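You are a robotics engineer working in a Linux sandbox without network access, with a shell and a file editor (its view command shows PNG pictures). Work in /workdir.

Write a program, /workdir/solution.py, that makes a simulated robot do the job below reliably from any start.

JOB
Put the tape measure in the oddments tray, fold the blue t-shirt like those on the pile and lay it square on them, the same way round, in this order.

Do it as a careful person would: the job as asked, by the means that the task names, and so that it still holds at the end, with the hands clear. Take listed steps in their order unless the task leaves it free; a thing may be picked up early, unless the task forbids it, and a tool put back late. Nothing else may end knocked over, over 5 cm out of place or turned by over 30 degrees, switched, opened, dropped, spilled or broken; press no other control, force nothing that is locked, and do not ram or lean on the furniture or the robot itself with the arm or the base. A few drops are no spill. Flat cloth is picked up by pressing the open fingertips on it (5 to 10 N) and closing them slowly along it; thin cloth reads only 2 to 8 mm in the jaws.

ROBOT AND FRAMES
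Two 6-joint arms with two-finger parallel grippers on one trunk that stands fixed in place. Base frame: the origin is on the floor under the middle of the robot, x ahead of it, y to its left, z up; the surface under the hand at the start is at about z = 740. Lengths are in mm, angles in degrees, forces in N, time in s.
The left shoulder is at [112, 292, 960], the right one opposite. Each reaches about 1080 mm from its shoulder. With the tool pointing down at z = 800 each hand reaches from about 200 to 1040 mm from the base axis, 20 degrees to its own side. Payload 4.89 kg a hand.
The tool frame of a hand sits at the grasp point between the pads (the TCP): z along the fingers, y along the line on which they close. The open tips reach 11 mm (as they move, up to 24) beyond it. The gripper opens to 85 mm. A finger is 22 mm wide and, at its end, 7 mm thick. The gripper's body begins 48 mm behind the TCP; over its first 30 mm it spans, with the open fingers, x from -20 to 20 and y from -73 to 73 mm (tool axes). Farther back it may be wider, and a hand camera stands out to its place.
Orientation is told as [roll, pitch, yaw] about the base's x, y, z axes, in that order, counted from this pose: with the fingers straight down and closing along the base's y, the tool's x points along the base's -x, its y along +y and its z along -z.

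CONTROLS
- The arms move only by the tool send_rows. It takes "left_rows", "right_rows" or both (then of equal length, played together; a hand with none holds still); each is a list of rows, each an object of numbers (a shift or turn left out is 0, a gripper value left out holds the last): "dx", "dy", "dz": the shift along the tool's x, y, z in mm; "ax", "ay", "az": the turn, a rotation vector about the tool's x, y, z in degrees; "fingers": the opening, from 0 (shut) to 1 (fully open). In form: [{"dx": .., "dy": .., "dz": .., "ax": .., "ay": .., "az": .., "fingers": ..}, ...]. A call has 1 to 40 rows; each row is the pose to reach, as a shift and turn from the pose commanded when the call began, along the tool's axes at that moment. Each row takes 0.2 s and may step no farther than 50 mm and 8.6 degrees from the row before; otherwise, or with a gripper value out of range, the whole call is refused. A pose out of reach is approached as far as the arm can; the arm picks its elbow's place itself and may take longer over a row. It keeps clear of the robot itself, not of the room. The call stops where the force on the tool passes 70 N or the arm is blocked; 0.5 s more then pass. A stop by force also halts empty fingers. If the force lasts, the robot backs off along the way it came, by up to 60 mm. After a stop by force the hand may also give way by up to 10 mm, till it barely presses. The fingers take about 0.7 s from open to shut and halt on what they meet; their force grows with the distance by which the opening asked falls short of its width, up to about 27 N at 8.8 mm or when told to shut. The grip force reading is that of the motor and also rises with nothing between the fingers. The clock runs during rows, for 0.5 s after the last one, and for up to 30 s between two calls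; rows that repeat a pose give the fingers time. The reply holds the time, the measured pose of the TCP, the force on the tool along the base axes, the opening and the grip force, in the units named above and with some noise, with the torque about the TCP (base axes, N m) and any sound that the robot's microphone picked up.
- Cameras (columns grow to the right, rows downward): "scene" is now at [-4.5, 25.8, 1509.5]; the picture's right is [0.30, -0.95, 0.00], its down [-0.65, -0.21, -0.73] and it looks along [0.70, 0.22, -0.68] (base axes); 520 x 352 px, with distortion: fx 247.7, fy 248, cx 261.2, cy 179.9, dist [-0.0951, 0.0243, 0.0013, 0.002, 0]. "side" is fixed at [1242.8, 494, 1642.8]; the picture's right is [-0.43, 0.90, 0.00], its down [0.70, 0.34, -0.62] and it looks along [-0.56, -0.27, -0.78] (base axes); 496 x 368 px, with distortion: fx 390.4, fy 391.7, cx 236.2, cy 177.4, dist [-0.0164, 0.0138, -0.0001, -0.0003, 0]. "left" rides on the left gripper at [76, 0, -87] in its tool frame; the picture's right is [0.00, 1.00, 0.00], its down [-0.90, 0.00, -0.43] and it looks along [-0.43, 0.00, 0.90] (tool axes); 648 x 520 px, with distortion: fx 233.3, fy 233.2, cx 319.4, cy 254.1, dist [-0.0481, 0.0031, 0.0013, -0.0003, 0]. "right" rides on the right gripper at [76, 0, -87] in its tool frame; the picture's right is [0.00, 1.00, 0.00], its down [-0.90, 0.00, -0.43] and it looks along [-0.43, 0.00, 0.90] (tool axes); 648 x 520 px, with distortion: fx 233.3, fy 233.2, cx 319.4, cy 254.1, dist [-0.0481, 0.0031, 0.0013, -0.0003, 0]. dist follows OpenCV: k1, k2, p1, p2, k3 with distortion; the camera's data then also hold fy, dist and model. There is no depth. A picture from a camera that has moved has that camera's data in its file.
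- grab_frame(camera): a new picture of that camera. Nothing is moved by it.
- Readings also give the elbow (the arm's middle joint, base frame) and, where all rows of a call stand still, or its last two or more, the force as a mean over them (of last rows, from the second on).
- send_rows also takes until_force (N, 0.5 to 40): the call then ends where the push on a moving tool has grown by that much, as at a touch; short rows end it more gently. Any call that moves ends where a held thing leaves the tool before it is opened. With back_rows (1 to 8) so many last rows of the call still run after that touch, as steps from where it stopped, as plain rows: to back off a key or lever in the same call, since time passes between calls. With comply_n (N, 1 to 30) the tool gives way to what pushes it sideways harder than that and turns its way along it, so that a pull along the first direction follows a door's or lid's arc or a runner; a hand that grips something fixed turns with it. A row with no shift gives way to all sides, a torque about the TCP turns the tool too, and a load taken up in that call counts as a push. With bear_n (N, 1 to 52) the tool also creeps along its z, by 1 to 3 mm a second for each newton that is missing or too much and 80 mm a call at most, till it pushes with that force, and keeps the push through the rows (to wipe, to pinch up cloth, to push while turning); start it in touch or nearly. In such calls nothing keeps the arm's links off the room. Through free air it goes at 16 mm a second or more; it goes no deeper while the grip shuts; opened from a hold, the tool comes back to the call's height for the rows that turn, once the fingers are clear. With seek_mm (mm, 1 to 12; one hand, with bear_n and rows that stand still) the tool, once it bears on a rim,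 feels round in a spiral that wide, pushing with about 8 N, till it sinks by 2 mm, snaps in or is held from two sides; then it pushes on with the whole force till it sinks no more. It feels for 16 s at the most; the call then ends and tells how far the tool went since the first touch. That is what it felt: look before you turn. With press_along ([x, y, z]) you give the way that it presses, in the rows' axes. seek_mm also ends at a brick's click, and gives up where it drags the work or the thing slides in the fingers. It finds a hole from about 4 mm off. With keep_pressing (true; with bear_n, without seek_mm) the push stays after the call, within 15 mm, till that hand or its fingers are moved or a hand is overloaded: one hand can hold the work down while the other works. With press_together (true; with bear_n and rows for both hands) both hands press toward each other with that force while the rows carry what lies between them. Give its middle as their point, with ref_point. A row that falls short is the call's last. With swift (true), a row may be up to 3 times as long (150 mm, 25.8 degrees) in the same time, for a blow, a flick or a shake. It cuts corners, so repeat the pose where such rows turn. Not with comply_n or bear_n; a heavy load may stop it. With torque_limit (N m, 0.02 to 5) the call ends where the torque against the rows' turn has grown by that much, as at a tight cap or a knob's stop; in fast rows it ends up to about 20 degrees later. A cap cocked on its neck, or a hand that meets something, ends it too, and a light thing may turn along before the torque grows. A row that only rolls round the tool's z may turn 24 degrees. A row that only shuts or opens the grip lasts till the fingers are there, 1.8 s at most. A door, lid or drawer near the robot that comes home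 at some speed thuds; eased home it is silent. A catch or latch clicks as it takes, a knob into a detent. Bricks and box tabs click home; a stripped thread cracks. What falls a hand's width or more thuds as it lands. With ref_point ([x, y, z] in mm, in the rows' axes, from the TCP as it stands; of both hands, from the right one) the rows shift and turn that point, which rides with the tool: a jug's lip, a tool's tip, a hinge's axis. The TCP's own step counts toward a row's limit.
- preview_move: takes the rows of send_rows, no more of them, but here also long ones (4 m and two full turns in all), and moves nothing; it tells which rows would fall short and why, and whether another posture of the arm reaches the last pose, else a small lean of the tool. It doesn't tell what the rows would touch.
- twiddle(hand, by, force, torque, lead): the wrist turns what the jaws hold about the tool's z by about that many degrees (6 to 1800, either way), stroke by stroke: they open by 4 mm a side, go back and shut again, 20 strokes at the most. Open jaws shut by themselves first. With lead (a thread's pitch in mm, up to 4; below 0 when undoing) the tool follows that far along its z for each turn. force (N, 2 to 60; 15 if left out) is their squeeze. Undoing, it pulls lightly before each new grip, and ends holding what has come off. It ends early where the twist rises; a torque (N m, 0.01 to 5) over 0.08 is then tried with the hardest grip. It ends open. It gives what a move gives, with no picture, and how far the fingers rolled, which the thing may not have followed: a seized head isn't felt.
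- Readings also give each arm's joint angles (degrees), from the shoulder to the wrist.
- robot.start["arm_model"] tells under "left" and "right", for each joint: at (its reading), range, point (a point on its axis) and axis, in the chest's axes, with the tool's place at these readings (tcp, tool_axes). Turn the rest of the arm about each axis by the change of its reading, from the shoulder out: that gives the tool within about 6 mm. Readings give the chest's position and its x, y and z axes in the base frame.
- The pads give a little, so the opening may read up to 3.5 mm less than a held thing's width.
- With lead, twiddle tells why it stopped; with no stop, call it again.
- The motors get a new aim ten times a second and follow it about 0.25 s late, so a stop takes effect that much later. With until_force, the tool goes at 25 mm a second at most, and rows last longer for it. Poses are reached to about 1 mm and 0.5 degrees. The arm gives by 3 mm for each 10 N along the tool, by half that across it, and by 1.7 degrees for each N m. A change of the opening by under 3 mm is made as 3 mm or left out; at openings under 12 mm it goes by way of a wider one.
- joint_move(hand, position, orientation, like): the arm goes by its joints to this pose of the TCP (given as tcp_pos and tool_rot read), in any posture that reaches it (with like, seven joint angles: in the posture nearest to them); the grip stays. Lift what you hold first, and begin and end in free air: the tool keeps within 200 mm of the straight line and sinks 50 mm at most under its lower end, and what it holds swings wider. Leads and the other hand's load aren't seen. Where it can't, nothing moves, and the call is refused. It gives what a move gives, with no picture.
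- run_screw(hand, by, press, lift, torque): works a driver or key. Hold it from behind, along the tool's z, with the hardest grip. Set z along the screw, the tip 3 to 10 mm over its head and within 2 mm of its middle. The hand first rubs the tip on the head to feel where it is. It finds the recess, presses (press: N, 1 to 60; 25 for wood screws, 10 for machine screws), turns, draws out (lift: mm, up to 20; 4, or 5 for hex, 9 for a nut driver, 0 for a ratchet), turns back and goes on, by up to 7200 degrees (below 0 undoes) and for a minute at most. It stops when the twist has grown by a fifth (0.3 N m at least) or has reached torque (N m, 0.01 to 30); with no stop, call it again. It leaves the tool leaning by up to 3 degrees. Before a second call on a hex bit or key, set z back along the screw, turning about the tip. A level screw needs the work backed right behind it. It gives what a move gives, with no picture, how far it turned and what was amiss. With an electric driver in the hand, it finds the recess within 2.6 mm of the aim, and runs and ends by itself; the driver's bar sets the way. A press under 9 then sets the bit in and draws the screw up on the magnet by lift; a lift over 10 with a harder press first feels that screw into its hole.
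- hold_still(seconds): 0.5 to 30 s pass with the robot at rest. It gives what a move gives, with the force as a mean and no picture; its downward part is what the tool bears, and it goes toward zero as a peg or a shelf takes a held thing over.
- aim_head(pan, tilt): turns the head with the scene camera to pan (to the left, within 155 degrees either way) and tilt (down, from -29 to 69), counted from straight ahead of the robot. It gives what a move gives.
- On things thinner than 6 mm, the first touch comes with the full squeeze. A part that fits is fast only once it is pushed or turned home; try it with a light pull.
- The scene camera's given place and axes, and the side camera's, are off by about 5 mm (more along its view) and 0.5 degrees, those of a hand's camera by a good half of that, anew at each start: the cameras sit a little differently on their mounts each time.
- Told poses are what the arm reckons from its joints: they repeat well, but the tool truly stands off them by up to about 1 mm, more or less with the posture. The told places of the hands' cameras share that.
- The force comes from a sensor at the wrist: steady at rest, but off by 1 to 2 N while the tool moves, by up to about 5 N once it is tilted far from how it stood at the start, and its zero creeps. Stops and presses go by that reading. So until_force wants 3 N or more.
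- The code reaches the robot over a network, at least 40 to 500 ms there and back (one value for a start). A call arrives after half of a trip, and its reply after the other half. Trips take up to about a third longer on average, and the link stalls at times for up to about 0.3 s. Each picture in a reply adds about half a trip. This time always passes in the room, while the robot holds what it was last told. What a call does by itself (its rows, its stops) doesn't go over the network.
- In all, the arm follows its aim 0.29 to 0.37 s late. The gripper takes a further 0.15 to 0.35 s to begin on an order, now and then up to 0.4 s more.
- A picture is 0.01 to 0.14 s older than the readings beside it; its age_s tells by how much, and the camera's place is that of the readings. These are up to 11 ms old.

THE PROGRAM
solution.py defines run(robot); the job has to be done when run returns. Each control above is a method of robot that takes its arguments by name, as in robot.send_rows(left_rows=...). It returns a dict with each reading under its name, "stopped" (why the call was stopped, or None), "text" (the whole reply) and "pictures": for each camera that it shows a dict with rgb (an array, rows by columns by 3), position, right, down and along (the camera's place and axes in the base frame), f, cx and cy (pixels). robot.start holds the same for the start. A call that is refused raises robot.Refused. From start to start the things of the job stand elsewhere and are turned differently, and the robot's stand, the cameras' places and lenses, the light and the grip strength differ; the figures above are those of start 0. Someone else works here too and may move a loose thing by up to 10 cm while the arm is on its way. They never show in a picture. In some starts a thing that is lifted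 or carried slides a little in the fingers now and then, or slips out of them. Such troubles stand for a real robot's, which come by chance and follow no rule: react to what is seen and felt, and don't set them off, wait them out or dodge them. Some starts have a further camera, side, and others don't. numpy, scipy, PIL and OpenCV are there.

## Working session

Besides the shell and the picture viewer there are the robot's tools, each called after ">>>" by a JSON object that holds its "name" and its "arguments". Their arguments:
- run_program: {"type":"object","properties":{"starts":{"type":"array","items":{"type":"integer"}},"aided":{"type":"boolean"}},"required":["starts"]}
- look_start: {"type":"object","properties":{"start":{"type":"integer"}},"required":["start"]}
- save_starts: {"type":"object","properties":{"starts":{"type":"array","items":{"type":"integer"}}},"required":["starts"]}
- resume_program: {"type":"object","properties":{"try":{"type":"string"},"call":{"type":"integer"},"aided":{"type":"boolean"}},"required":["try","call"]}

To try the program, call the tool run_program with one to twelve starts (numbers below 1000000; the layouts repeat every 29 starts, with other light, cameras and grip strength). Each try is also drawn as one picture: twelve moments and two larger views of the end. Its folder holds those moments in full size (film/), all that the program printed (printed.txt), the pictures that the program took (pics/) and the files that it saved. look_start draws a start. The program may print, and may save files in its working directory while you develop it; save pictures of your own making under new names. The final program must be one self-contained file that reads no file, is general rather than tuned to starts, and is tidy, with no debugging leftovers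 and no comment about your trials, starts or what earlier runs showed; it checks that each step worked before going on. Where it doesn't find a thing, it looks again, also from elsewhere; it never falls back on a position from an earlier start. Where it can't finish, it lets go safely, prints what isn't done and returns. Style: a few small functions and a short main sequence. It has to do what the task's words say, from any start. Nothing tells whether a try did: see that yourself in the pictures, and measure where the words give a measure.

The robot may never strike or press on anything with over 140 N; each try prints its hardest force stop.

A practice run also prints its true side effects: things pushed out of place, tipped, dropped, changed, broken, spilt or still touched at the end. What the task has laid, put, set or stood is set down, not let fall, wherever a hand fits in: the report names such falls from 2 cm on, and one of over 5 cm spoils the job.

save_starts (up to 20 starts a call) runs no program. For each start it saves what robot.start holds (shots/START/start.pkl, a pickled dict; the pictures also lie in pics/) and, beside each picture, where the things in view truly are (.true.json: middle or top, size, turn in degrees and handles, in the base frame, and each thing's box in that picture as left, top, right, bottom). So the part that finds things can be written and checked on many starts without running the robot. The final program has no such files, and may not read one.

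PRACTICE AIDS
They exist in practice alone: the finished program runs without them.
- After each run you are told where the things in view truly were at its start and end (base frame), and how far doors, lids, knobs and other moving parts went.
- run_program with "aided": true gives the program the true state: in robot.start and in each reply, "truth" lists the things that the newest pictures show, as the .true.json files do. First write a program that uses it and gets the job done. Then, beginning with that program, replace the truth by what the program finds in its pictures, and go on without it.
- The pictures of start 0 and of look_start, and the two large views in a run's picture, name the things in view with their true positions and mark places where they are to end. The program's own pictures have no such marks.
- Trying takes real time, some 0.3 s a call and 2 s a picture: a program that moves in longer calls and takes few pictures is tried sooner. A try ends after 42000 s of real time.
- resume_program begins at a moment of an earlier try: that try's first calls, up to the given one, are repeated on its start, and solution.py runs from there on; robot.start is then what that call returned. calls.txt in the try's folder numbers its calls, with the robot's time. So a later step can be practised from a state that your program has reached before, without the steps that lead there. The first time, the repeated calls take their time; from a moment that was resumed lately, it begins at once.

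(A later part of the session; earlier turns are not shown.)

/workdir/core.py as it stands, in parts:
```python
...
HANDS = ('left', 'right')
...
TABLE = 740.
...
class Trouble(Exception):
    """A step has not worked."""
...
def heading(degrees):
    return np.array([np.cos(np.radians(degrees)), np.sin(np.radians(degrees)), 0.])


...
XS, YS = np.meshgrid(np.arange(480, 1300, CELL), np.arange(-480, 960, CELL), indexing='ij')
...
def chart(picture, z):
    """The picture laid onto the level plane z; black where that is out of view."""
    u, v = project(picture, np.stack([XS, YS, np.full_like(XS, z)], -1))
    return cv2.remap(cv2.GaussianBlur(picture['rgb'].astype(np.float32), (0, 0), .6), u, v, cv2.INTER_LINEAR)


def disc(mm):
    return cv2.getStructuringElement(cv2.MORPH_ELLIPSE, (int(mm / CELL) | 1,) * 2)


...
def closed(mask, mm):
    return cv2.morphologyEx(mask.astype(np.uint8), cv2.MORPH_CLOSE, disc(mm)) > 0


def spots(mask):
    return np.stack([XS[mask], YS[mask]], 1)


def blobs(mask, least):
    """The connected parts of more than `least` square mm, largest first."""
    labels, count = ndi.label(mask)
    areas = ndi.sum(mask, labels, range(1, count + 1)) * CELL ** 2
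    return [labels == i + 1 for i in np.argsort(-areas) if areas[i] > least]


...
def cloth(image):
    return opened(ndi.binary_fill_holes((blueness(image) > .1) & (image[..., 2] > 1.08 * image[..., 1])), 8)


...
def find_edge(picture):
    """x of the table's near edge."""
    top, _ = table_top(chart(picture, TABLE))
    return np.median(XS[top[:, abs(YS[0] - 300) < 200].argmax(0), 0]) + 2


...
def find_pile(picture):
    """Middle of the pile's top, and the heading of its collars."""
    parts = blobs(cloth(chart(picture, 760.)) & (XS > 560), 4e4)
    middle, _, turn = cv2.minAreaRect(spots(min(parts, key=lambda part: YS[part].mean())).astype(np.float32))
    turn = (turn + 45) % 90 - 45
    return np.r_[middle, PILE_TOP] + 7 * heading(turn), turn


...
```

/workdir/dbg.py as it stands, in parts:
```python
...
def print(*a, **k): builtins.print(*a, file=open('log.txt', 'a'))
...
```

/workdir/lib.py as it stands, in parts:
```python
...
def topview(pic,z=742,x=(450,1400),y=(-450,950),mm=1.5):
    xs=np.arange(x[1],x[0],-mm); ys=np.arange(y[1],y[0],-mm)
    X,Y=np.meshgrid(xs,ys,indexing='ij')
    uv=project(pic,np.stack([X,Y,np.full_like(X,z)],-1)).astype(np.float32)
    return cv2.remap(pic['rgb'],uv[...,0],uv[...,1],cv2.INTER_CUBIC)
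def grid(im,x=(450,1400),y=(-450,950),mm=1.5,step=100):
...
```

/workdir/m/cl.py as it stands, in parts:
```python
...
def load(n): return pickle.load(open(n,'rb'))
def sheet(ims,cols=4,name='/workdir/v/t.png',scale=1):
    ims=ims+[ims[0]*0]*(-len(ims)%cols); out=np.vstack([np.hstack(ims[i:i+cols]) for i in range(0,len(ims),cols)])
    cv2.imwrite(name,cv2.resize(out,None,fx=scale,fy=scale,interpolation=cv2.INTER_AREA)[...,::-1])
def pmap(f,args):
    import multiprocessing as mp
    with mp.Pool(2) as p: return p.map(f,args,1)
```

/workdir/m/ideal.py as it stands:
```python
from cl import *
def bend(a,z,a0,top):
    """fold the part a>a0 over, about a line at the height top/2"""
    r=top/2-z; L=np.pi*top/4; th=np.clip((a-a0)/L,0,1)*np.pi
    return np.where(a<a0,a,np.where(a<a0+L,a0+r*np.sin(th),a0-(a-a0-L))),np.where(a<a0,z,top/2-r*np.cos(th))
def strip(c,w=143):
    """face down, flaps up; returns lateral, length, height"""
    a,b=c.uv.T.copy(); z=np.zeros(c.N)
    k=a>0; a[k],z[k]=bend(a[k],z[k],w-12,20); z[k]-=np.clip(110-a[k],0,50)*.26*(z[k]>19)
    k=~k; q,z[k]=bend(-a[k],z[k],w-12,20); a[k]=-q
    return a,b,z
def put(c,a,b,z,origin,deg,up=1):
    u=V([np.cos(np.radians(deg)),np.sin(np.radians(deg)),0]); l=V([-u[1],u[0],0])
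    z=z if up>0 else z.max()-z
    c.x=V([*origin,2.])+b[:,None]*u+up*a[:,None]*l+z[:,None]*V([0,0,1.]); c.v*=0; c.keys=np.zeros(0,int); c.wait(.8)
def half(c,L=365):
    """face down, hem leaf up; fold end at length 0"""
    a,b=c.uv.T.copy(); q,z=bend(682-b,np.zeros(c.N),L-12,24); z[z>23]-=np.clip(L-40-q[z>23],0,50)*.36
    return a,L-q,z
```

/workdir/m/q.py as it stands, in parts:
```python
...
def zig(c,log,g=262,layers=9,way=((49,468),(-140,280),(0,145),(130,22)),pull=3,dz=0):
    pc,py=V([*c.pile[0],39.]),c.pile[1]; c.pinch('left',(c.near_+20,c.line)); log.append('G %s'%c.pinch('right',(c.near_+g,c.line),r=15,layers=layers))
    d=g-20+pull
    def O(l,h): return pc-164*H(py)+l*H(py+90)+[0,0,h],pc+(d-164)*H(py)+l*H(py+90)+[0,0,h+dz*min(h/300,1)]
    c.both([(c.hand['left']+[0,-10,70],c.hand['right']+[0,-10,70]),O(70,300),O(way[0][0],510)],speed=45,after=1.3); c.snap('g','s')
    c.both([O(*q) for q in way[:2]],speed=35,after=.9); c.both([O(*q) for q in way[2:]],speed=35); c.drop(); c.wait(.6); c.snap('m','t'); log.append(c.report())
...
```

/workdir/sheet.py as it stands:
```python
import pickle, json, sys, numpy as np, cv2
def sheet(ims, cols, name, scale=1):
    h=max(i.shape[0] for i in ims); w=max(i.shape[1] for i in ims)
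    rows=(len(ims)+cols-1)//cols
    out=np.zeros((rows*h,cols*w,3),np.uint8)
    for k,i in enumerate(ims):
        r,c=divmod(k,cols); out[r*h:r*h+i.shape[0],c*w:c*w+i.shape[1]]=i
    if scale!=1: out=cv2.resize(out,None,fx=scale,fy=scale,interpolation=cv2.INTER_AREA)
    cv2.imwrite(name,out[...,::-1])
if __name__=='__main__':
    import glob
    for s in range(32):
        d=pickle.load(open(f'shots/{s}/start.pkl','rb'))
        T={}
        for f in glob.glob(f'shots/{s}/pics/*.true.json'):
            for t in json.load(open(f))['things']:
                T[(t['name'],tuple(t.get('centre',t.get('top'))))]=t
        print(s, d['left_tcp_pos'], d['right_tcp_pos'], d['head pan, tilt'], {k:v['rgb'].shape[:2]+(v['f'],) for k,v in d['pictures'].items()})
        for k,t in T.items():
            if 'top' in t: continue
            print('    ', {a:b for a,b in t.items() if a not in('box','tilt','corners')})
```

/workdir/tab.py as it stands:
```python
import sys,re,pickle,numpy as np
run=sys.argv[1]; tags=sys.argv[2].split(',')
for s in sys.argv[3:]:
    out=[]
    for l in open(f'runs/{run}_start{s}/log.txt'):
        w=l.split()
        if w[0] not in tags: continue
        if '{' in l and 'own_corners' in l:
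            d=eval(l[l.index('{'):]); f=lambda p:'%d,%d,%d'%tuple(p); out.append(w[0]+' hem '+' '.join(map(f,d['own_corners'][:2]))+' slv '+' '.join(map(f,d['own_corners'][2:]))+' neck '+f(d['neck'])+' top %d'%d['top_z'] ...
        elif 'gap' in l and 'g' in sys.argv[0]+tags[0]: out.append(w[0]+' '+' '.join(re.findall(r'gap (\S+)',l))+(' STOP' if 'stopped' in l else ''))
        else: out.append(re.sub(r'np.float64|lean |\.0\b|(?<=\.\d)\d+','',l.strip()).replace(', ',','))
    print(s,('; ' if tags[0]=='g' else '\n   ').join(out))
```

View /workdir/v/t.png

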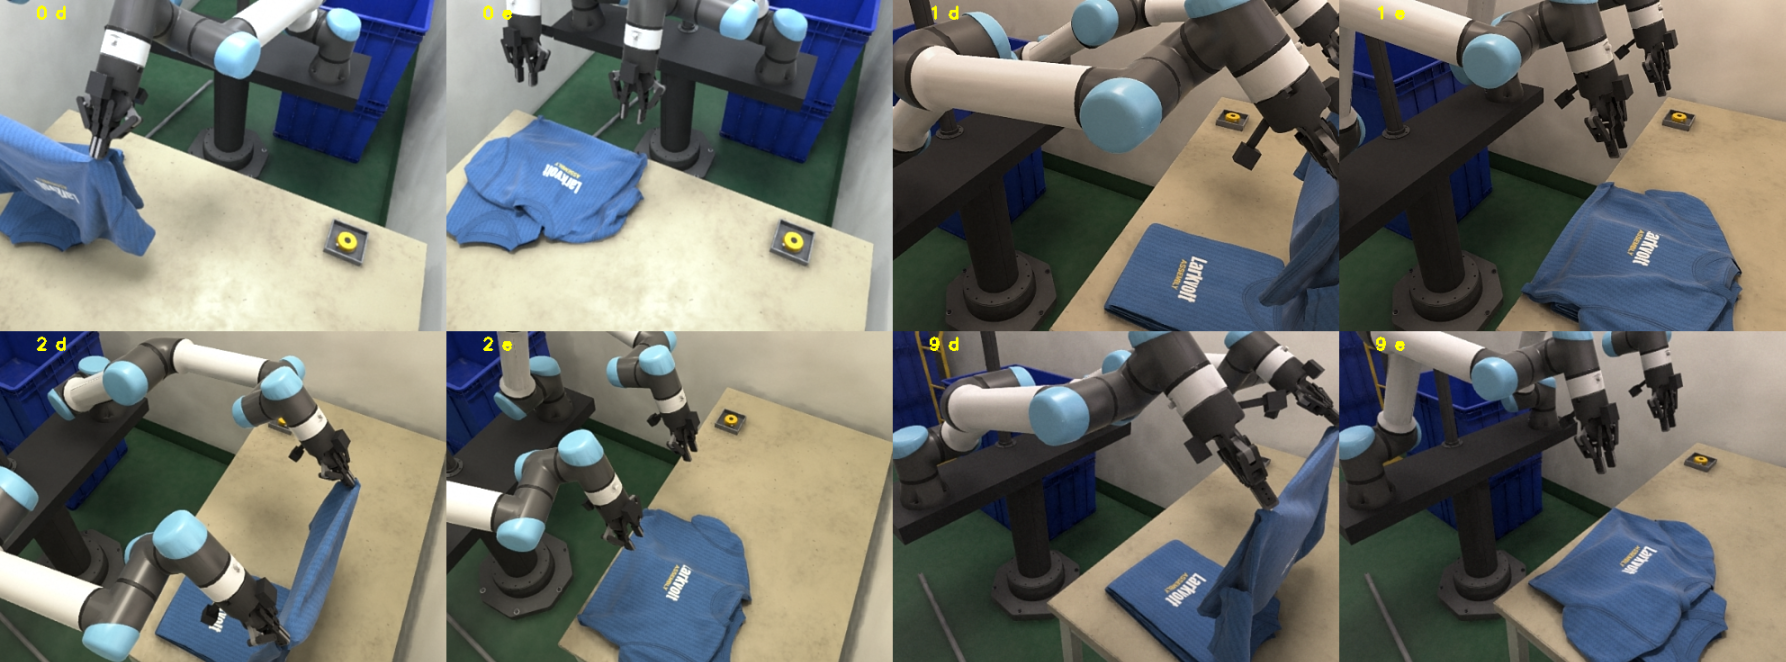

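```bash
cd /workdir/m; cat > q3.py <<'E'
from q import *
def f(A):
    i,kw=A; c=load(f'e{i}_2.pkl'); log=[str(A)]; g=c.at(-143,0)[0]-c.near_-14; zig(c,log,g=g,**kw); print(*log,round(g),flush=True); return c.film
W=[{},dict(pull=12),dict(dz=15),dict(dz=-15)]
if __name__=='__main__':
    sheet(sum(pmap(f,[(i,w) for i in (0,1,3) for w in W]),[]),8,scale=.6)
E
time python3 q3.py | sort
```

```text
(0, {'dz': -15}) G [[-159, 568], [-159, 23]] u -30 -8 l 32 17 top 37 neck [161. -25.] 267
(0, {'dz': 15}) G [[-159, 568], [-159, 23]] u 1 -3 l 8 12 top 35 neck [174. -22.] 267
(0, {'pull': 12}) G [[-159, 568], [-159, 23]] u -6 -1 l 13 28 top 37 neck [173. -26.] 267
(0, {}) G [[-159, 568], [-159, 23]] u -11 -3 l 15 36 top 41 neck [169. -25.] 267
(1, {'dz': -15}) G [[-159, 613], [-159, 23]] u -37 -26 l 15 -8 top 43 neck [131. -42.] 295
(1, {'dz': 15}) G [[-159, 613], [-159, 23]] u -11 -19 l -1 15 top 34 neck [145. -15.] 295
(1, {'pull': 12}) G [[-159, 613], [-159, 23]] u -22 -18 l 13 0 top 44 neck [142. -30.] 295
(1, {}) G [[-159, 613], [-159, 23]] u -25 -22 l 13 7 top 34 neck [137. -29.] 295
(3, {'dz': -15}) G [[-136, 590], [-159, 23]] u -40 -16 l -2 59 top 37 neck [144. -31.] 264
(3, {'dz': 15}) G [[-136, 590], [-159, 23]] u -23 -14 l -1 62 top 46 neck [145. -17.] 264
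(3, {'pull': 12}) G [[-136, 590], [-159, 23]] u -30 -10 l 2 54 top 46 neck [155. -22.] 264
(3, {}) G [[-136, 590], [-159, 23]] u -34 -19 l 10 48 top 54 neck [131. -14.] 264
real	2m36.611s
user	4m46.674s
sys	0m1.403s
```

View /workdir/v/t.png

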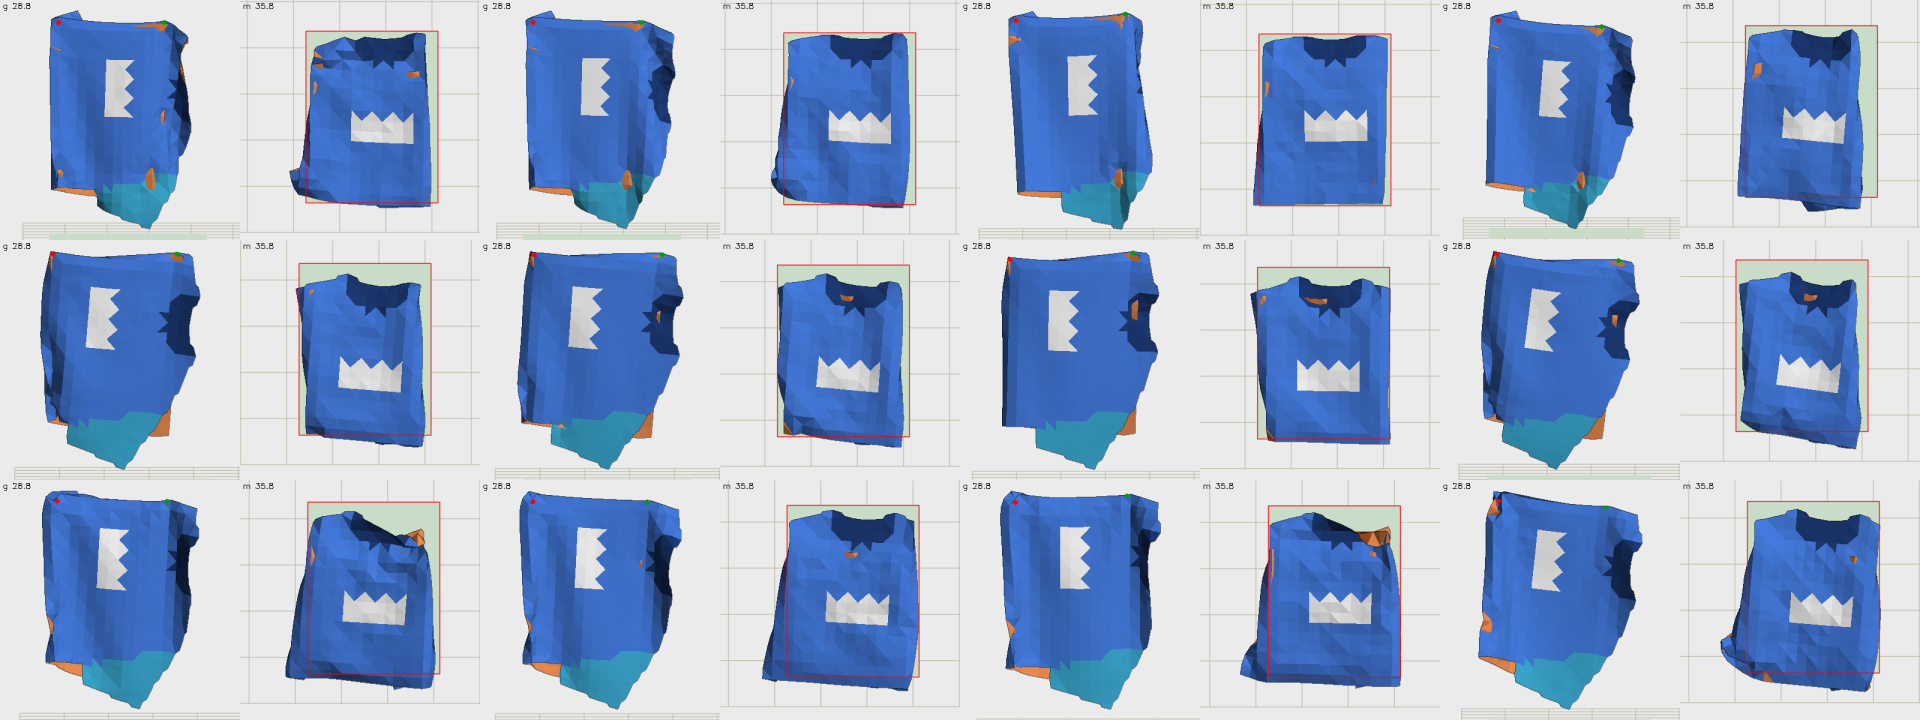

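```bash
cd /workdir; cat > tmp1.py <<'E'
import pickle,numpy as np,re,cv2
from core import *
np.set_printoptions(precision=0,suppress=True)
def lettering(image):
    """white letters inside cloth"""
    blue=cloth(image); level=np.median(image[blue][:,0])
    return ndi.binary_erosion(blue,disc(12))&(image[...,0]>level+.45*(np.median(image[blue][:,2])*1.0))&(image[...,2]>1.15*np.median(image[blue][:,2]))
for s in [0,1,2,4,5,7,9,11,14,18,10,23]:
    L=lambda n:pickle.load(open(f'runs/007_start{s}/{n}.pkl','rb'))
    T=L('m')['truth']; P=sorted([t for t in T if 'folded' in t['name']],key=lambda t:-t['centre'][2]); p=P[0]
    log=open(f'runs/007_start{s}/log.txt').read(); n=len(re.findall('^survey',log,re.M))-1
    pic=L(f's{n}_right'); pc,py=find_pile(pic); a=p['yaw']+90; R=np.array([heading(a)[:2],heading(a+90)[:2]])
    q=spots(blobs(closed(lettering(chart(pic,779.)),20),800)[0]); r=cv2.minAreaRect(q.astype(np.float32))
    c2=float(re.search(r'^x1 \S+ \S+ (\S+)',log,re.M).group(1))
    out=[]
    for h in HANDS:
        e=L('e_'+h); B=blobs(closed(lettering(chart(e,782.)),20),800)
        if B: r2=cv2.minAreaRect(spots(B[0]).astype(np.float32)); out.append((np.array(r2[0])-[0,c2],round((r2[2]+45)%90-45),np.array(sorted(r2[1]))))
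    neck=[t for t in L('e')['truth'] if t['name']=='blue works t-shirt'][0]['neck']
    print(s,'pile err',R@(pc[:2]-p['centre'][:2]),round(py-a,1),'print',R@(np.array(r[0])-p['centre'][:2]),round((r[2]+45)%90-45-a,1),np.array(sorted(r[1])),'| e',*[x for o in out for x in o],'neck',np.array(neck)-[0,c2,0])
E
python3 tmp1.py
```

```text
0 pile err [-9. -3.] 0.4 print [-42.   4.] -0.2 [ 38. 123.] | e [809.  22.] 9 [ 32. 137.] [804.  22.] 12 [ 33. 114.] neck [926.  33. 781.]
1 pile err [ 2. -1.] -0.1 print [-33.   3.] -0.4 [ 39. 125.] | e [812.  -0.] 2 [ 40. 132.] [816.   6.] 1 [ 37. 124.] neck [1000.   11.  782.]
2 pile err [-4. -5.] 0.1 print [-40.  -3.] -0.6 [ 38. 124.] | e [831.  12.] 2 [ 35. 124.] [833.   9.] 1 [ 35. 118.] neck [1008.   20.  783.]
4 pile err [-2. -1.] -1.0 print [-38.  -1.] -1.0 [ 38. 122.] | e [937. -10.] 0 [ 42. 132.] [943.  19.] -2 [ 42. 137.] neck [1022.   35.  781.]
5 pile err [ 4. -3.] 0.0 print [-34.  -2.] 0.0 [ 36. 122.] | e [852.   7.] -1 [ 34. 119.] [856.  10.] 0 [ 36. 124.] neck [1000.  -15.  742.]
7 pile err [ 1. -5.] 0.9 print [-34.  -0.] 0.3 [ 38. 124.] | e [807.  -0.] 2 [ 38. 134.] [805.  13.] 1 [ 44. 122.] neck [917.  12. 781.]
9 pile err [-5. -7.] 0.8 print [-41.  -4.] 0.8 [ 39. 125.] | e [882.  -9.] -1 [ 43. 130.] [878.   3.] -2 [ 43. 131.] neck [1015.    2.  781.]
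11 pile err [ 1. -0.] -0.9 print [-35.   5.] -1.2 [ 40. 126.] | e [903.  -6.] 1 [ 37. 118.] [904.  22.] 0 [ 36. 130.] neck [960.  16. 780.]
14 pile err [ 5. -3.] -0.6 print [-33.  -3.] 0.3 [ 39. 125.] | e [808. -20.] -8 [ 32. 133.] [812.  -8.] -8 [ 32. 131.] neck [943.  -4. 781.]
18 pile err [-7.  4.] -2.1 print [-42.   9.] -2.0 [ 38. 125.] | e [833.   4.] 9 [ 42. 142.] [834.   5.] 11 [ 43. 113.] neck [1003.    7.  777.]
10 pile err [-10.  -2.] -1.5 print [-43.   4.] -1.3 [ 40. 124.] | e [867.  -3.] -1 [ 35. 121.] [869.   5.] -1 [ 37. 124.] neck [1013.   12.  782.]
23 pile err [-3. -3.] -1.0 print [-38.  -0.] -1.0 [ 36. 124.] | e [823. -29.] -10 [ 36. 129.] [827. -24.] -9 [ 36. 128.] neck [995. -73. 743.]
```

```bash
cd /workdir; python3 tab.py 007 g,hang,fhang,line 0 1 2 4 5 7 9 11 14 18 10 23 | sed -E 's/; g hem.*top [0-9]+//' ; grep -E "^(down|pinch|again|eased)" runs/007_start1/log.txt | cut -c1-170; cat fake.py | head -60
```

```text
0 hang 3.1@26.8 3.1@26.5; fhang 2.7@26.9 2.7@26.9; line 2.3@27.0 3.1@26.8
1 hang 4.8@3.8 2.8@32.0; fhang 3.2@32.6 2.8@32.9; line 6.9@15.1 3.6@33.1
2 hang 4.8@5.1 3.6@29.8; fhang 3.2@29.7 2.0@29.8; line 3.6@29.3 2.8@30.1
4 hang 4.0@28.2 3.6@8.4; fhang 2.3@27.6 0.7@27.8; line 2.0@28.1 2.6@27.8
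5 hang 3.2@41.6 3.6@41.7; fhang 2.0@42.0 2.0@41.7; line 4.0@15.2 1.6@42.0
7 hang 4.0@20.6 3.6@20.5; fhang 2.1@20.2 3.2@20.8; line 4.0@20.3 3.6@20.8
9 hang 3.9@20.5 4.4@21.2; fhang 1.6@20.8 1.6@21.0; line 4.4@21.4 4.8@20.1
11 hang 4.0@29.8 4.3@29.8; fhang 2.2@21.0 2.2@29.7; line 4.0@4.2 2.2@30.0
14 hang 4.5@21.1 2.6@20.6; fhang 2.9@20.8 3.8@21.2; line 2.6@20.5 1.9@20.8
18 hang 3.3@43.5 2.0@43.7; fhang 3.5@4.7 2.0@43.6; line 2.9@44.2 3.3@43.6
10 hang 4.0@38.8 3.6@41.6; fhang 2.1@39.4 2.1@41.7; line 4.0@41.7 3.1@41.4
23 hang 3.1@43.2 3.6@43.0; fhang 2.1@43.3 2.9@42.3; line 2.3@42.8 2.3@42.9
down t=37.0  l [781, 519, 745] lean 0 F[0, 0, 1] gap 35.6@0.0 | r [812, 118, 746] lean 3 F[-1, 0, 1] gap 36.4@0.1
pinch t=43.4  l [781, 519, 743] lean 0 F[0, -1, 6] gap 4.8@7.1 | r [813, 118, 743] lean 3 F[0, 0, 6] gap 2.8@32.9
again t=50.1  l [781, 519, 743] lean 0 F[0, -1, 2] gap 4.8@4.8 | r [813, 118, 743] lean 3 F[0, 0, 6] gap 2.8@33.1
again t=56.5  l [782, 519, 743] lean 1 F[0, -1, 2] gap 4.8@3.8 | r [813, 118, 743] lean 3 F[-1, 0, 6] gap 2.8@32.5
down t=78.3  l [932, 447, 748] lean 0 F[0, 0, 1] gap 35.6@0.1 | r [927, 26, 751] lean 14 F[-1, 0, 1] gap 36.0@0.3
pinch t=84.6  l [933, 446, 746] lean 1 F[-1, -2, 5] gap 3.6@32.3 | r [929, 27, 747] lean 15 F[-2, 2, 6] gap 4.3@4.1
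again t=87.7  l [933, 446, 746] lean 1 F[-1, -1, 6] gap 3.6@33.1 | r [929, 27, 748] lean 15 F[-1, 1, 1] gap 2.8@33.7
down t=107.4  l [629, 55, 751] lean 18 F[0, 0, 1] gap 59.2@0.0 | r [871, 56, 749] lean 10 F[-1, 0, 0] gap 60.1@0.0
pinch t=113.8  l [633, 54, 747] lean 18 F[1, -1, 10] gap 7.6@16.8 | r [873, 57, 744] lean 10 F[-1, 0, 9] gap 3.6@32.8
"""kinematic stand-in for the robot, to catch slips in the code before a slow try"""
import pickle, json, glob, sys, os, numpy as np
from scipy.spatial.transform import Rotation as Rot
import arms, traceback
from lib import DOWN, slack
class Refused(Exception): pass
class Fake:
    Refused=Refused
    def __init__(s,n):
        s.start=pickle.load(open(f'/workdir/shots/{n}/start.pkl','rb'))
        s.start['truth']=[t for f in glob.glob(f'/workdir/shots/{n}/pics/*.true.json') for t in json.load(open(f))['things']]
        s.start['truth']+=[dict(name='folded works t-shirt',centre=[850,-150,760],yaw=-90)]; s.start['truth']+=[dict(name='oddments tray',centre=[700,690,750])]; s.r=dict(s.start); s.t=0; s.n=n; s.k=0
    def send_rows(s,**k):
        r=dict(s.r); n=0; tr={}
        for h in ('left','right'):
            rows=k.get(h+'_rows')
            if not rows: continue
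            assert 1<=len(rows)<=40; assert n in (0,len(rows)); n=len(rows)
            p0=np.array(r[h+'_tcp_pos']); R0=Rot.from_euler('xyz',r[h+'_tool_rot'],degrees=True).as_matrix()@DOWN; p,R=p0,R0
            for w in rows:
                q=p0+R0@[w.get(a,0) for a in('dx','dy','dz')]; Q=R0@Rot.from_rotvec([w.get(a,0) for a in('ax','ay','az')],degrees=True).as_matrix()
                m=3 if k.get('swift') else 1
                assert np.linalg.norm(q-p)<=50*m,('step',np.linalg.norm(q-p)); assert np.degrees(Rot.from_matrix(R.T@Q).magnitude())<=8.6*m
                p,R=q,Q; tr.setdefault(h,[]).append((p,R))
                if 'fingers' in w: assert 0<=w['fingers']<=1; r[h+'_finger_gap']=max(4.4,85*w['fingers']) if w['fingers'] or r[h+'_finger_gap']<80 else 54
            r[h+'_tcp_pos']=list(map(float,p.round(1))); r[h+'_tool_rot']=list(map(float,Rot.from_matrix(R@DOWN).as_euler('xyz',degrees=True).round(1)))
        s.k+=1; now={h:(np.array(r[h+'_tcp_pos']),Rot.from_euler('xyz',r[h+'_tool_rot'],degrees=True).as_matrix()@DOWN) for h in('left','right')}
        c=min(arms.clearance(*[tr[h][i] if h in tr else now[h] for h in('left','right')]) for i in range(n)); sl=min((round(slack(h,*w)),h) for h in tr for w in tr[h]); lo=min(arms.lowest(h,*w) for h in tr for w in tr[h])
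        q7=max(abs(arms.roll(h,*w)) for h in tr for w in tr[h])
        if q7>168 or c[0]<35 or sl[0]<3 or lo[0]<783: print('  start',s.n,'call',s.k,'line',[f.lineno for f in traceback.extract_stack() if f.name=='run'],'clear',c,'slack',sl,'low',lo,'q7',round(q7))
        s.t+=n*.2+.7; r['t']=s.t; s.r=r; return r
    def grab_frame(s,camera):
        s.t+=.2; r=dict(s.r); name=sys._getframe(1).f_locals.get('name') or ''
        f=f'/workdir/runs/006_start{s.n}/'+({'s0_left':'s_left','s0_right':'s_right','tape_left':'s_right','tape_right':'s_right','tray':'s_left'}.get(name) or ('t_'+camera if name[0]=='s' else 'none'))+'.pkl'
        if os.path.exists(f): 
            p=pickle.load(open(f,'rb'))
            if name[:2] in('s1','s2'):
                p=pickle.load(open(f.replace('/t_','/s_'),'rb')); import core; im=p['rgb']; y=core.blueness(im.astype(float))<-.4; import cv2; im[cv2.dilate(y.astype(np.uint8),np.ones((5,5)))>0]=(70,110,190)
                u,v=core.project(p,core.find_tray(pickle.load(open(f'/workdir/runs/006_start{s.n}/s_left.pkl','rb')))[0]+[0,0,11]); cv2.circle(im,(int(u),int(v)),13,(230,200,20),-1)
        else:
            p=dict(position=np.array([850,200,3000.]),right=np.array([0,-1,0.]),down=np.array([-1,0,0.]),along=np.array([0,0,-1.]),f=1130,fy=1130,cx=400,cy=300,dist=[0]*5); im=np.zeros((600,800,3),np.uint8)+np.uint8([200,180,140])
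            x=np.array([s.r[h+'_tcp_pos'] for h in('left','right')]); cy=x[:,1].mean()-(95 if name[0]=='e' else 0); x0=x[0,0]-(200 if name[0]=='c' else 115)
            im[int(300-(x0+362-850)/2):int(300-(x0-850)/2),int(400-(cy+243-200)/2):int(400-(cy-243-200)/2)]=(70,110,190); p['rgb']=im
        r['pictures']={camera:p}; r['truth']=p.get('truth')
        return r
    def aim_head(s,**k): s.t+=1; return dict(s.r)
    def hold_still(s,seconds): s.t+=seconds; return dict(s.r)
if __name__=='__main__':
    import solution; os.makedirs('/tmp/fk',exist_ok=True); os.chdir('/tmp/fk')
    for n in sys.argv[1:]: f=Fake(int(n)); solution.run(f); print(n,'t',round(f.t))
```

```bash
cd /workdir; python3 - <<'E'
import re
for s in [0,1,2,4,5,7,9,11,14,18,10,23]:
    out=[];t=0
    for l in open(f'runs/007_start{s}/log.txt'):
        m=re.match(r'(\w+) t=([\d.]+)',l)
        if l.startswith('variant'): out.append(l.strip()[9:24])
        if m:
            if m.group(1) in('pinch','again'): out.append('%s%.1f(%s)'%(m.group(1)[0].replace('p','| p'),float(m.group(2))-t,' '.join('%.0f'%float(x) for x in re.findall(r'@([\d.]+)',l))))
            t=float(m.group(2))
    print(s,*out)
E
```

```text
0 'slow', 'open', | p8.0(4 3) a6.8(3 5) a6.4(3 27) | p11.0(6 3) a7.2(4 3) a2.4(27 27) | p7.6(27 5) a2.2(27 27)
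1 'fast', 'open', | p6.4(7 33) a6.7(5 33) a6.4(4 32) | p6.3(32 4) a3.1(33 34) | p6.4(17 33)
2 'ramp', 'open', | p8.8(10 10) a6.9(6 30) a6.5(5 30) | p8.2(7 5) a7.3(10 30) a2.0(30 30) | p9.5(7 4) a3.1(30 30)
4 'slow', 'lift', | p7.4(28 3) a6.5(28 9) a6.5(28 8) | p7.7(4 28) a6.5(3 28) a6.3(3 27) | p8.1(4 11) a7.4(28 5) a7.4(28 4)
5 'fast', 'lift', | p2.5(41 42) | p6.5(5 42) a2.1(42 42) | p6.4(6 14) a7.4(7 42) a6.5(15 42)
7 'ramp', 'lift', | p9.5(20 3) a6.5(21 5) a2.5(21 21) | p8.9(3 4) a6.7(2 21) a1.9(21 21) | p9.3(21 20)
9 'ramp', 'open', | p8.7(4 21) a6.7(5 21) a2.0(20 20) | p6.0(21 21) | p13.3(4 5) a7.1(5 8) a6.4(21 7)
11 'fast', 'wide', | p3.0(30 30) | p6.3(21 10) a2.7(21 30) | p6.4(9 7) a7.1(8 6) a6.4(5 30)
14 'ramp', 'wide', | p9.6(4 3) a3.2(13 20) a2.6(21 21) | p5.0(21 21) | p8.2(4 3) a3.0(21 20)
18 'slow', 'wide', | p12.0(10 44) a2.7(44 44) | p8.2(8 9) a7.8(9 43) a6.6(6 44) | p8.4(4 10) a7.5(7 7) a2.4(44 44)
10 'fast', 'open', | p3.0(39 41) | p6.3(40 5) a7.0(40 5) a2.2(40 42) | p6.4(42 9) a3.0(42 42)
23 'ramp', 'tiny', | p9.2(7 8) a2.1(43 43) | p4.6(43 43) | p10.1(43 5) a2.0(43 43)
```

```bash
cd /workdir; cp body.py old/body007.py; cat >> core.py <<'E'


def find_print(picture, z):
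    """Middle and heading of the white lettering on the cloth nearest to the camera, or None."""
    image = chart(picture, z)
    blue = cloth(image)
    if not blue.any():
        return None
    red, _, bright = np.median(image[blue], 0)
    white = ndi.binary_erosion(blue, disc(12)) & (image[..., 0] > red + .45 * bright) & (image[..., 2] > 1.15 * bright)
    boxes = [cv2.minAreaRect(spots(part).astype(np.float32)) for part in blobs(closed(white, 20), 800)]
    for middle, size, turn in sorted(boxes, key=lambda box: np.linalg.norm(box[0] - picture['position'][:2])):
        if 100 < max(size) < 160:
            return np.r_[middle, z], (turn + 45) % 90 - 45
    return None


def cloth_spots(picture, z, inside):
    """The points of the largest piece of cloth within the mask `inside`."""
    parts = blobs(cloth(chart(picture, z)) & inside, 5000)
    if not parts:
        raise Trouble('the t-shirt is not where it was laid')
    return spots(parts[0])
E
cat > tmp1.py <<'E'
import pickle,numpy as np,re,cv2
from core import *
np.set_printoptions(precision=0,suppress=True)
for s in [0,1,2,4,5,7,9,11,14,18,10,23]:
    L=lambda n:pickle.load(open(f'runs/007_start{s}/{n}.pkl','rb'))
    log=open(f'runs/007_start{s}/log.txt').read(); edge,cy=map(float,re.search(r'^edge (\S+) cy (\S+)',log,re.M).groups())
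    st=pickle.load(open(f'shots/{s}/start.pkl','rb')); se=find_edge(st['pictures']['scene'])
    q=cloth_spots(L('b_scene'),TABLE+3,(abs(YS-cy)<110)&(XS<edge+250))
    neck=[t for t in L('b')['truth'] if t['name']=='blue works t-shirt'][0]['neck']
    pk=[np.percentile(q[abs(q[:,1]-cy-d)<35,0],.5) for d in(65,0,-65)]
    print(s,'edge',edge,se,'peaks',np.array(pk),'neck',neck,'cy',round(cy))
E
python3 tmp1.py
```

```text
0 edge 602.0 584.0 peaks [590. 588. 614.] neck [586.0, 261.0, 739.0] cy 255
1 edge 596.0 508.0 peaks [554. 562. 578.] neck [581.0, 238.0, 733.0] cy 236
2 edge 598.0 580.0 peaks [568. 576. 580.] neck [582.0, 317.0, 730.0] cy 317
4 edge 600.0 588.0 peaks [606. 606. 610.] neck [604.0, 283.0, 742.0] cy 288
5 edge 600.0 562.0 peaks [566. 558. 576.] neck [578.0, 232.0, 722.0] cy 242
7 edge 598.0 536.0 peaks [611. 610. 612.] neck [600.0, 221.0, 742.0] cy 205
9 edge 648.0 642.0 peaks [658. 660. 654.] neck [653.0, 221.0, 742.0] cy 212
11 edge 602.0 586.0 peaks [598. 610. 628.] neck [598.0, 282.0, 742.0] cy 264
14 edge 598.0 558.0 peaks [540. 540. 542.] neck [579.0, 369.0, 722.0] cy 350
18 edge 600.0 548.0 peaks [642. 648. 658.] neck [646.0, 248.0, 741.0] cy 233
10 edge 646.0 590.0 peaks [646. 650. 648.] neck [639.0, 223.0, 741.0] cy 217
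23 edge 592.0 582.0 peaks [552. 550. 560.] neck [580.0, 272.0, 718.0] cy 288
```

```bash
cd /workdir; python3 - <<'E'
import pickle,numpy as np,cv2,re
from lib import *
from sheet import sheet
ims=[]
for s in (4,7,9,11):
    p=pickle.load(open(f'runs/007_start{s}/b_scene.pkl','rb')); q=pickle.load(open(f'runs/007_start{s}/b.pkl','rb'))
    neck=[t for t in q['truth'] if t['name']=='blue works t-shirt'][0]['neck']
    for pic in (p,q):
        kw=dict(x=(520,900),y=(neck[1]-330,neck[1]+330),mm=1.); im=grid(topview(pic,743,**kw),**kw)
        cv2.circle(im,(330,int(900-neck[0])),4,(255,255,0),-1); ims.append(im)
sheet(ims,2,'v/t.png',.9)
E
```

```text
Traceback (most recent call last):
  File "<stdin>", line 9, in <module>
  File "/workdir/lib.py", line 36, in grid
    for Y in range(-(-y[0]//step)*step,y[1],step):
             ~~~~~^^^^^^^^^^^^^^^^^^^^^^^^^^^^^^^
TypeError: 'float' object cannot be interpreted as an integer
```

View /workdir/v/t.png

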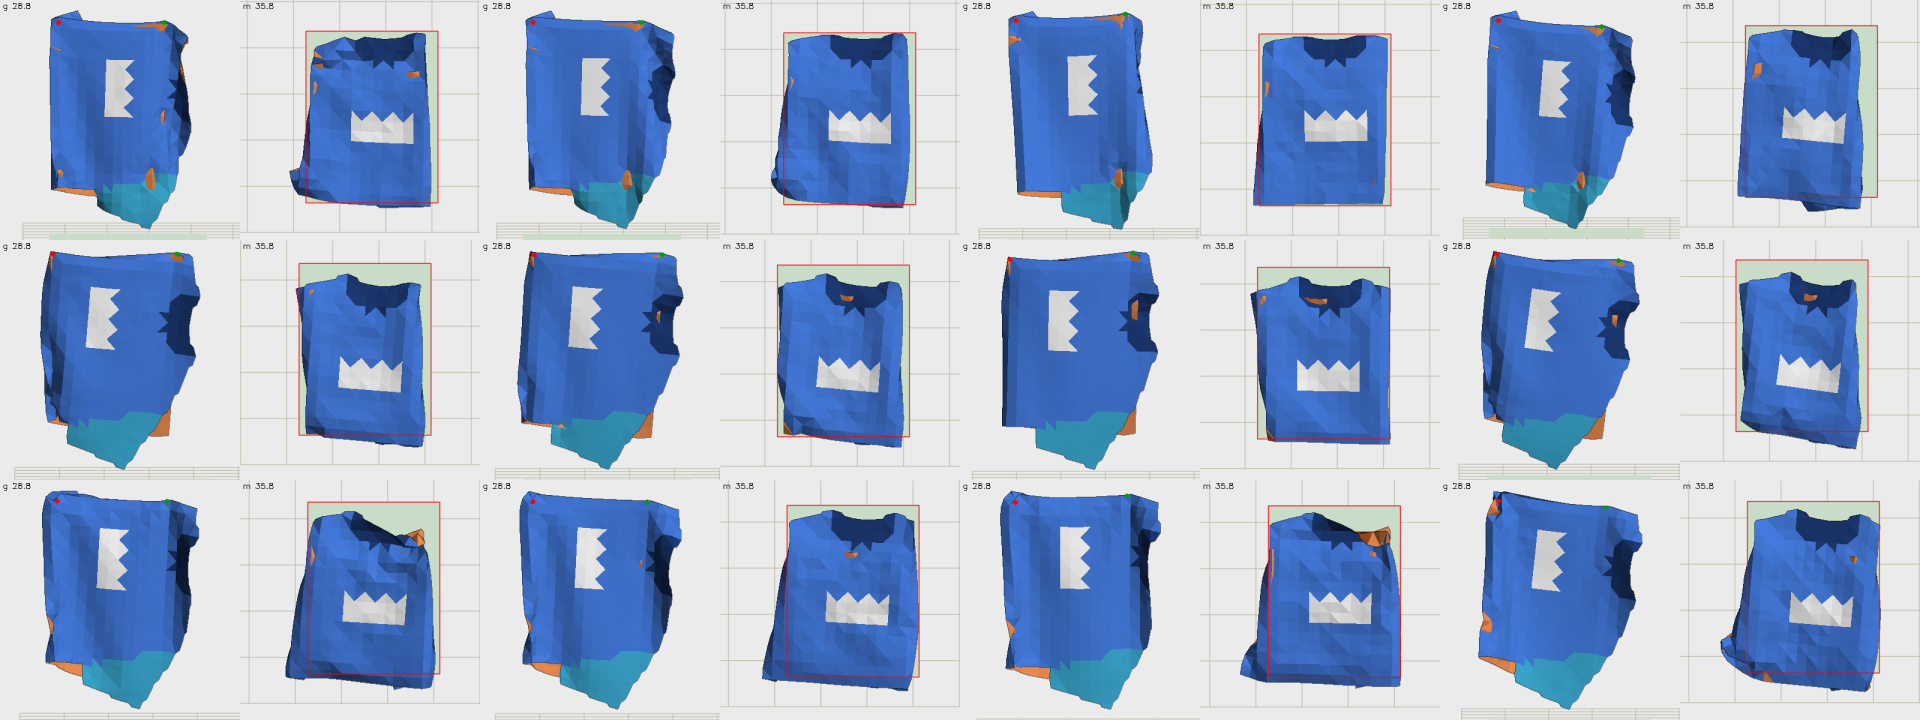

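```bash
cd /workdir; python3 - <<'E'
import pickle,numpy as np,cv2,re
from lib import *
from sheet import sheet
ims=[]
for s in (4,7,9,11):
    p=pickle.load(open(f'runs/007_start{s}/b_scene.pkl','rb')); q=pickle.load(open(f'runs/007_start{s}/b.pkl','rb'))
    neck=[int(v) for v in [t for t in q['truth'] if t['name']=='blue works t-shirt'][0]['neck']]
    for pic in (p,q):
        kw=dict(x=(520,900),y=(neck[1]-330,neck[1]+330),mm=1.); im=grid(topview(pic,743,**kw),**kw)
        cv2.circle(im,(330,int(900-neck[0])),4,(255,255,0),-1); ims.append(im)
sheet(ims,2,'v/t.png',.8)
E
```

```text
(no output)
```

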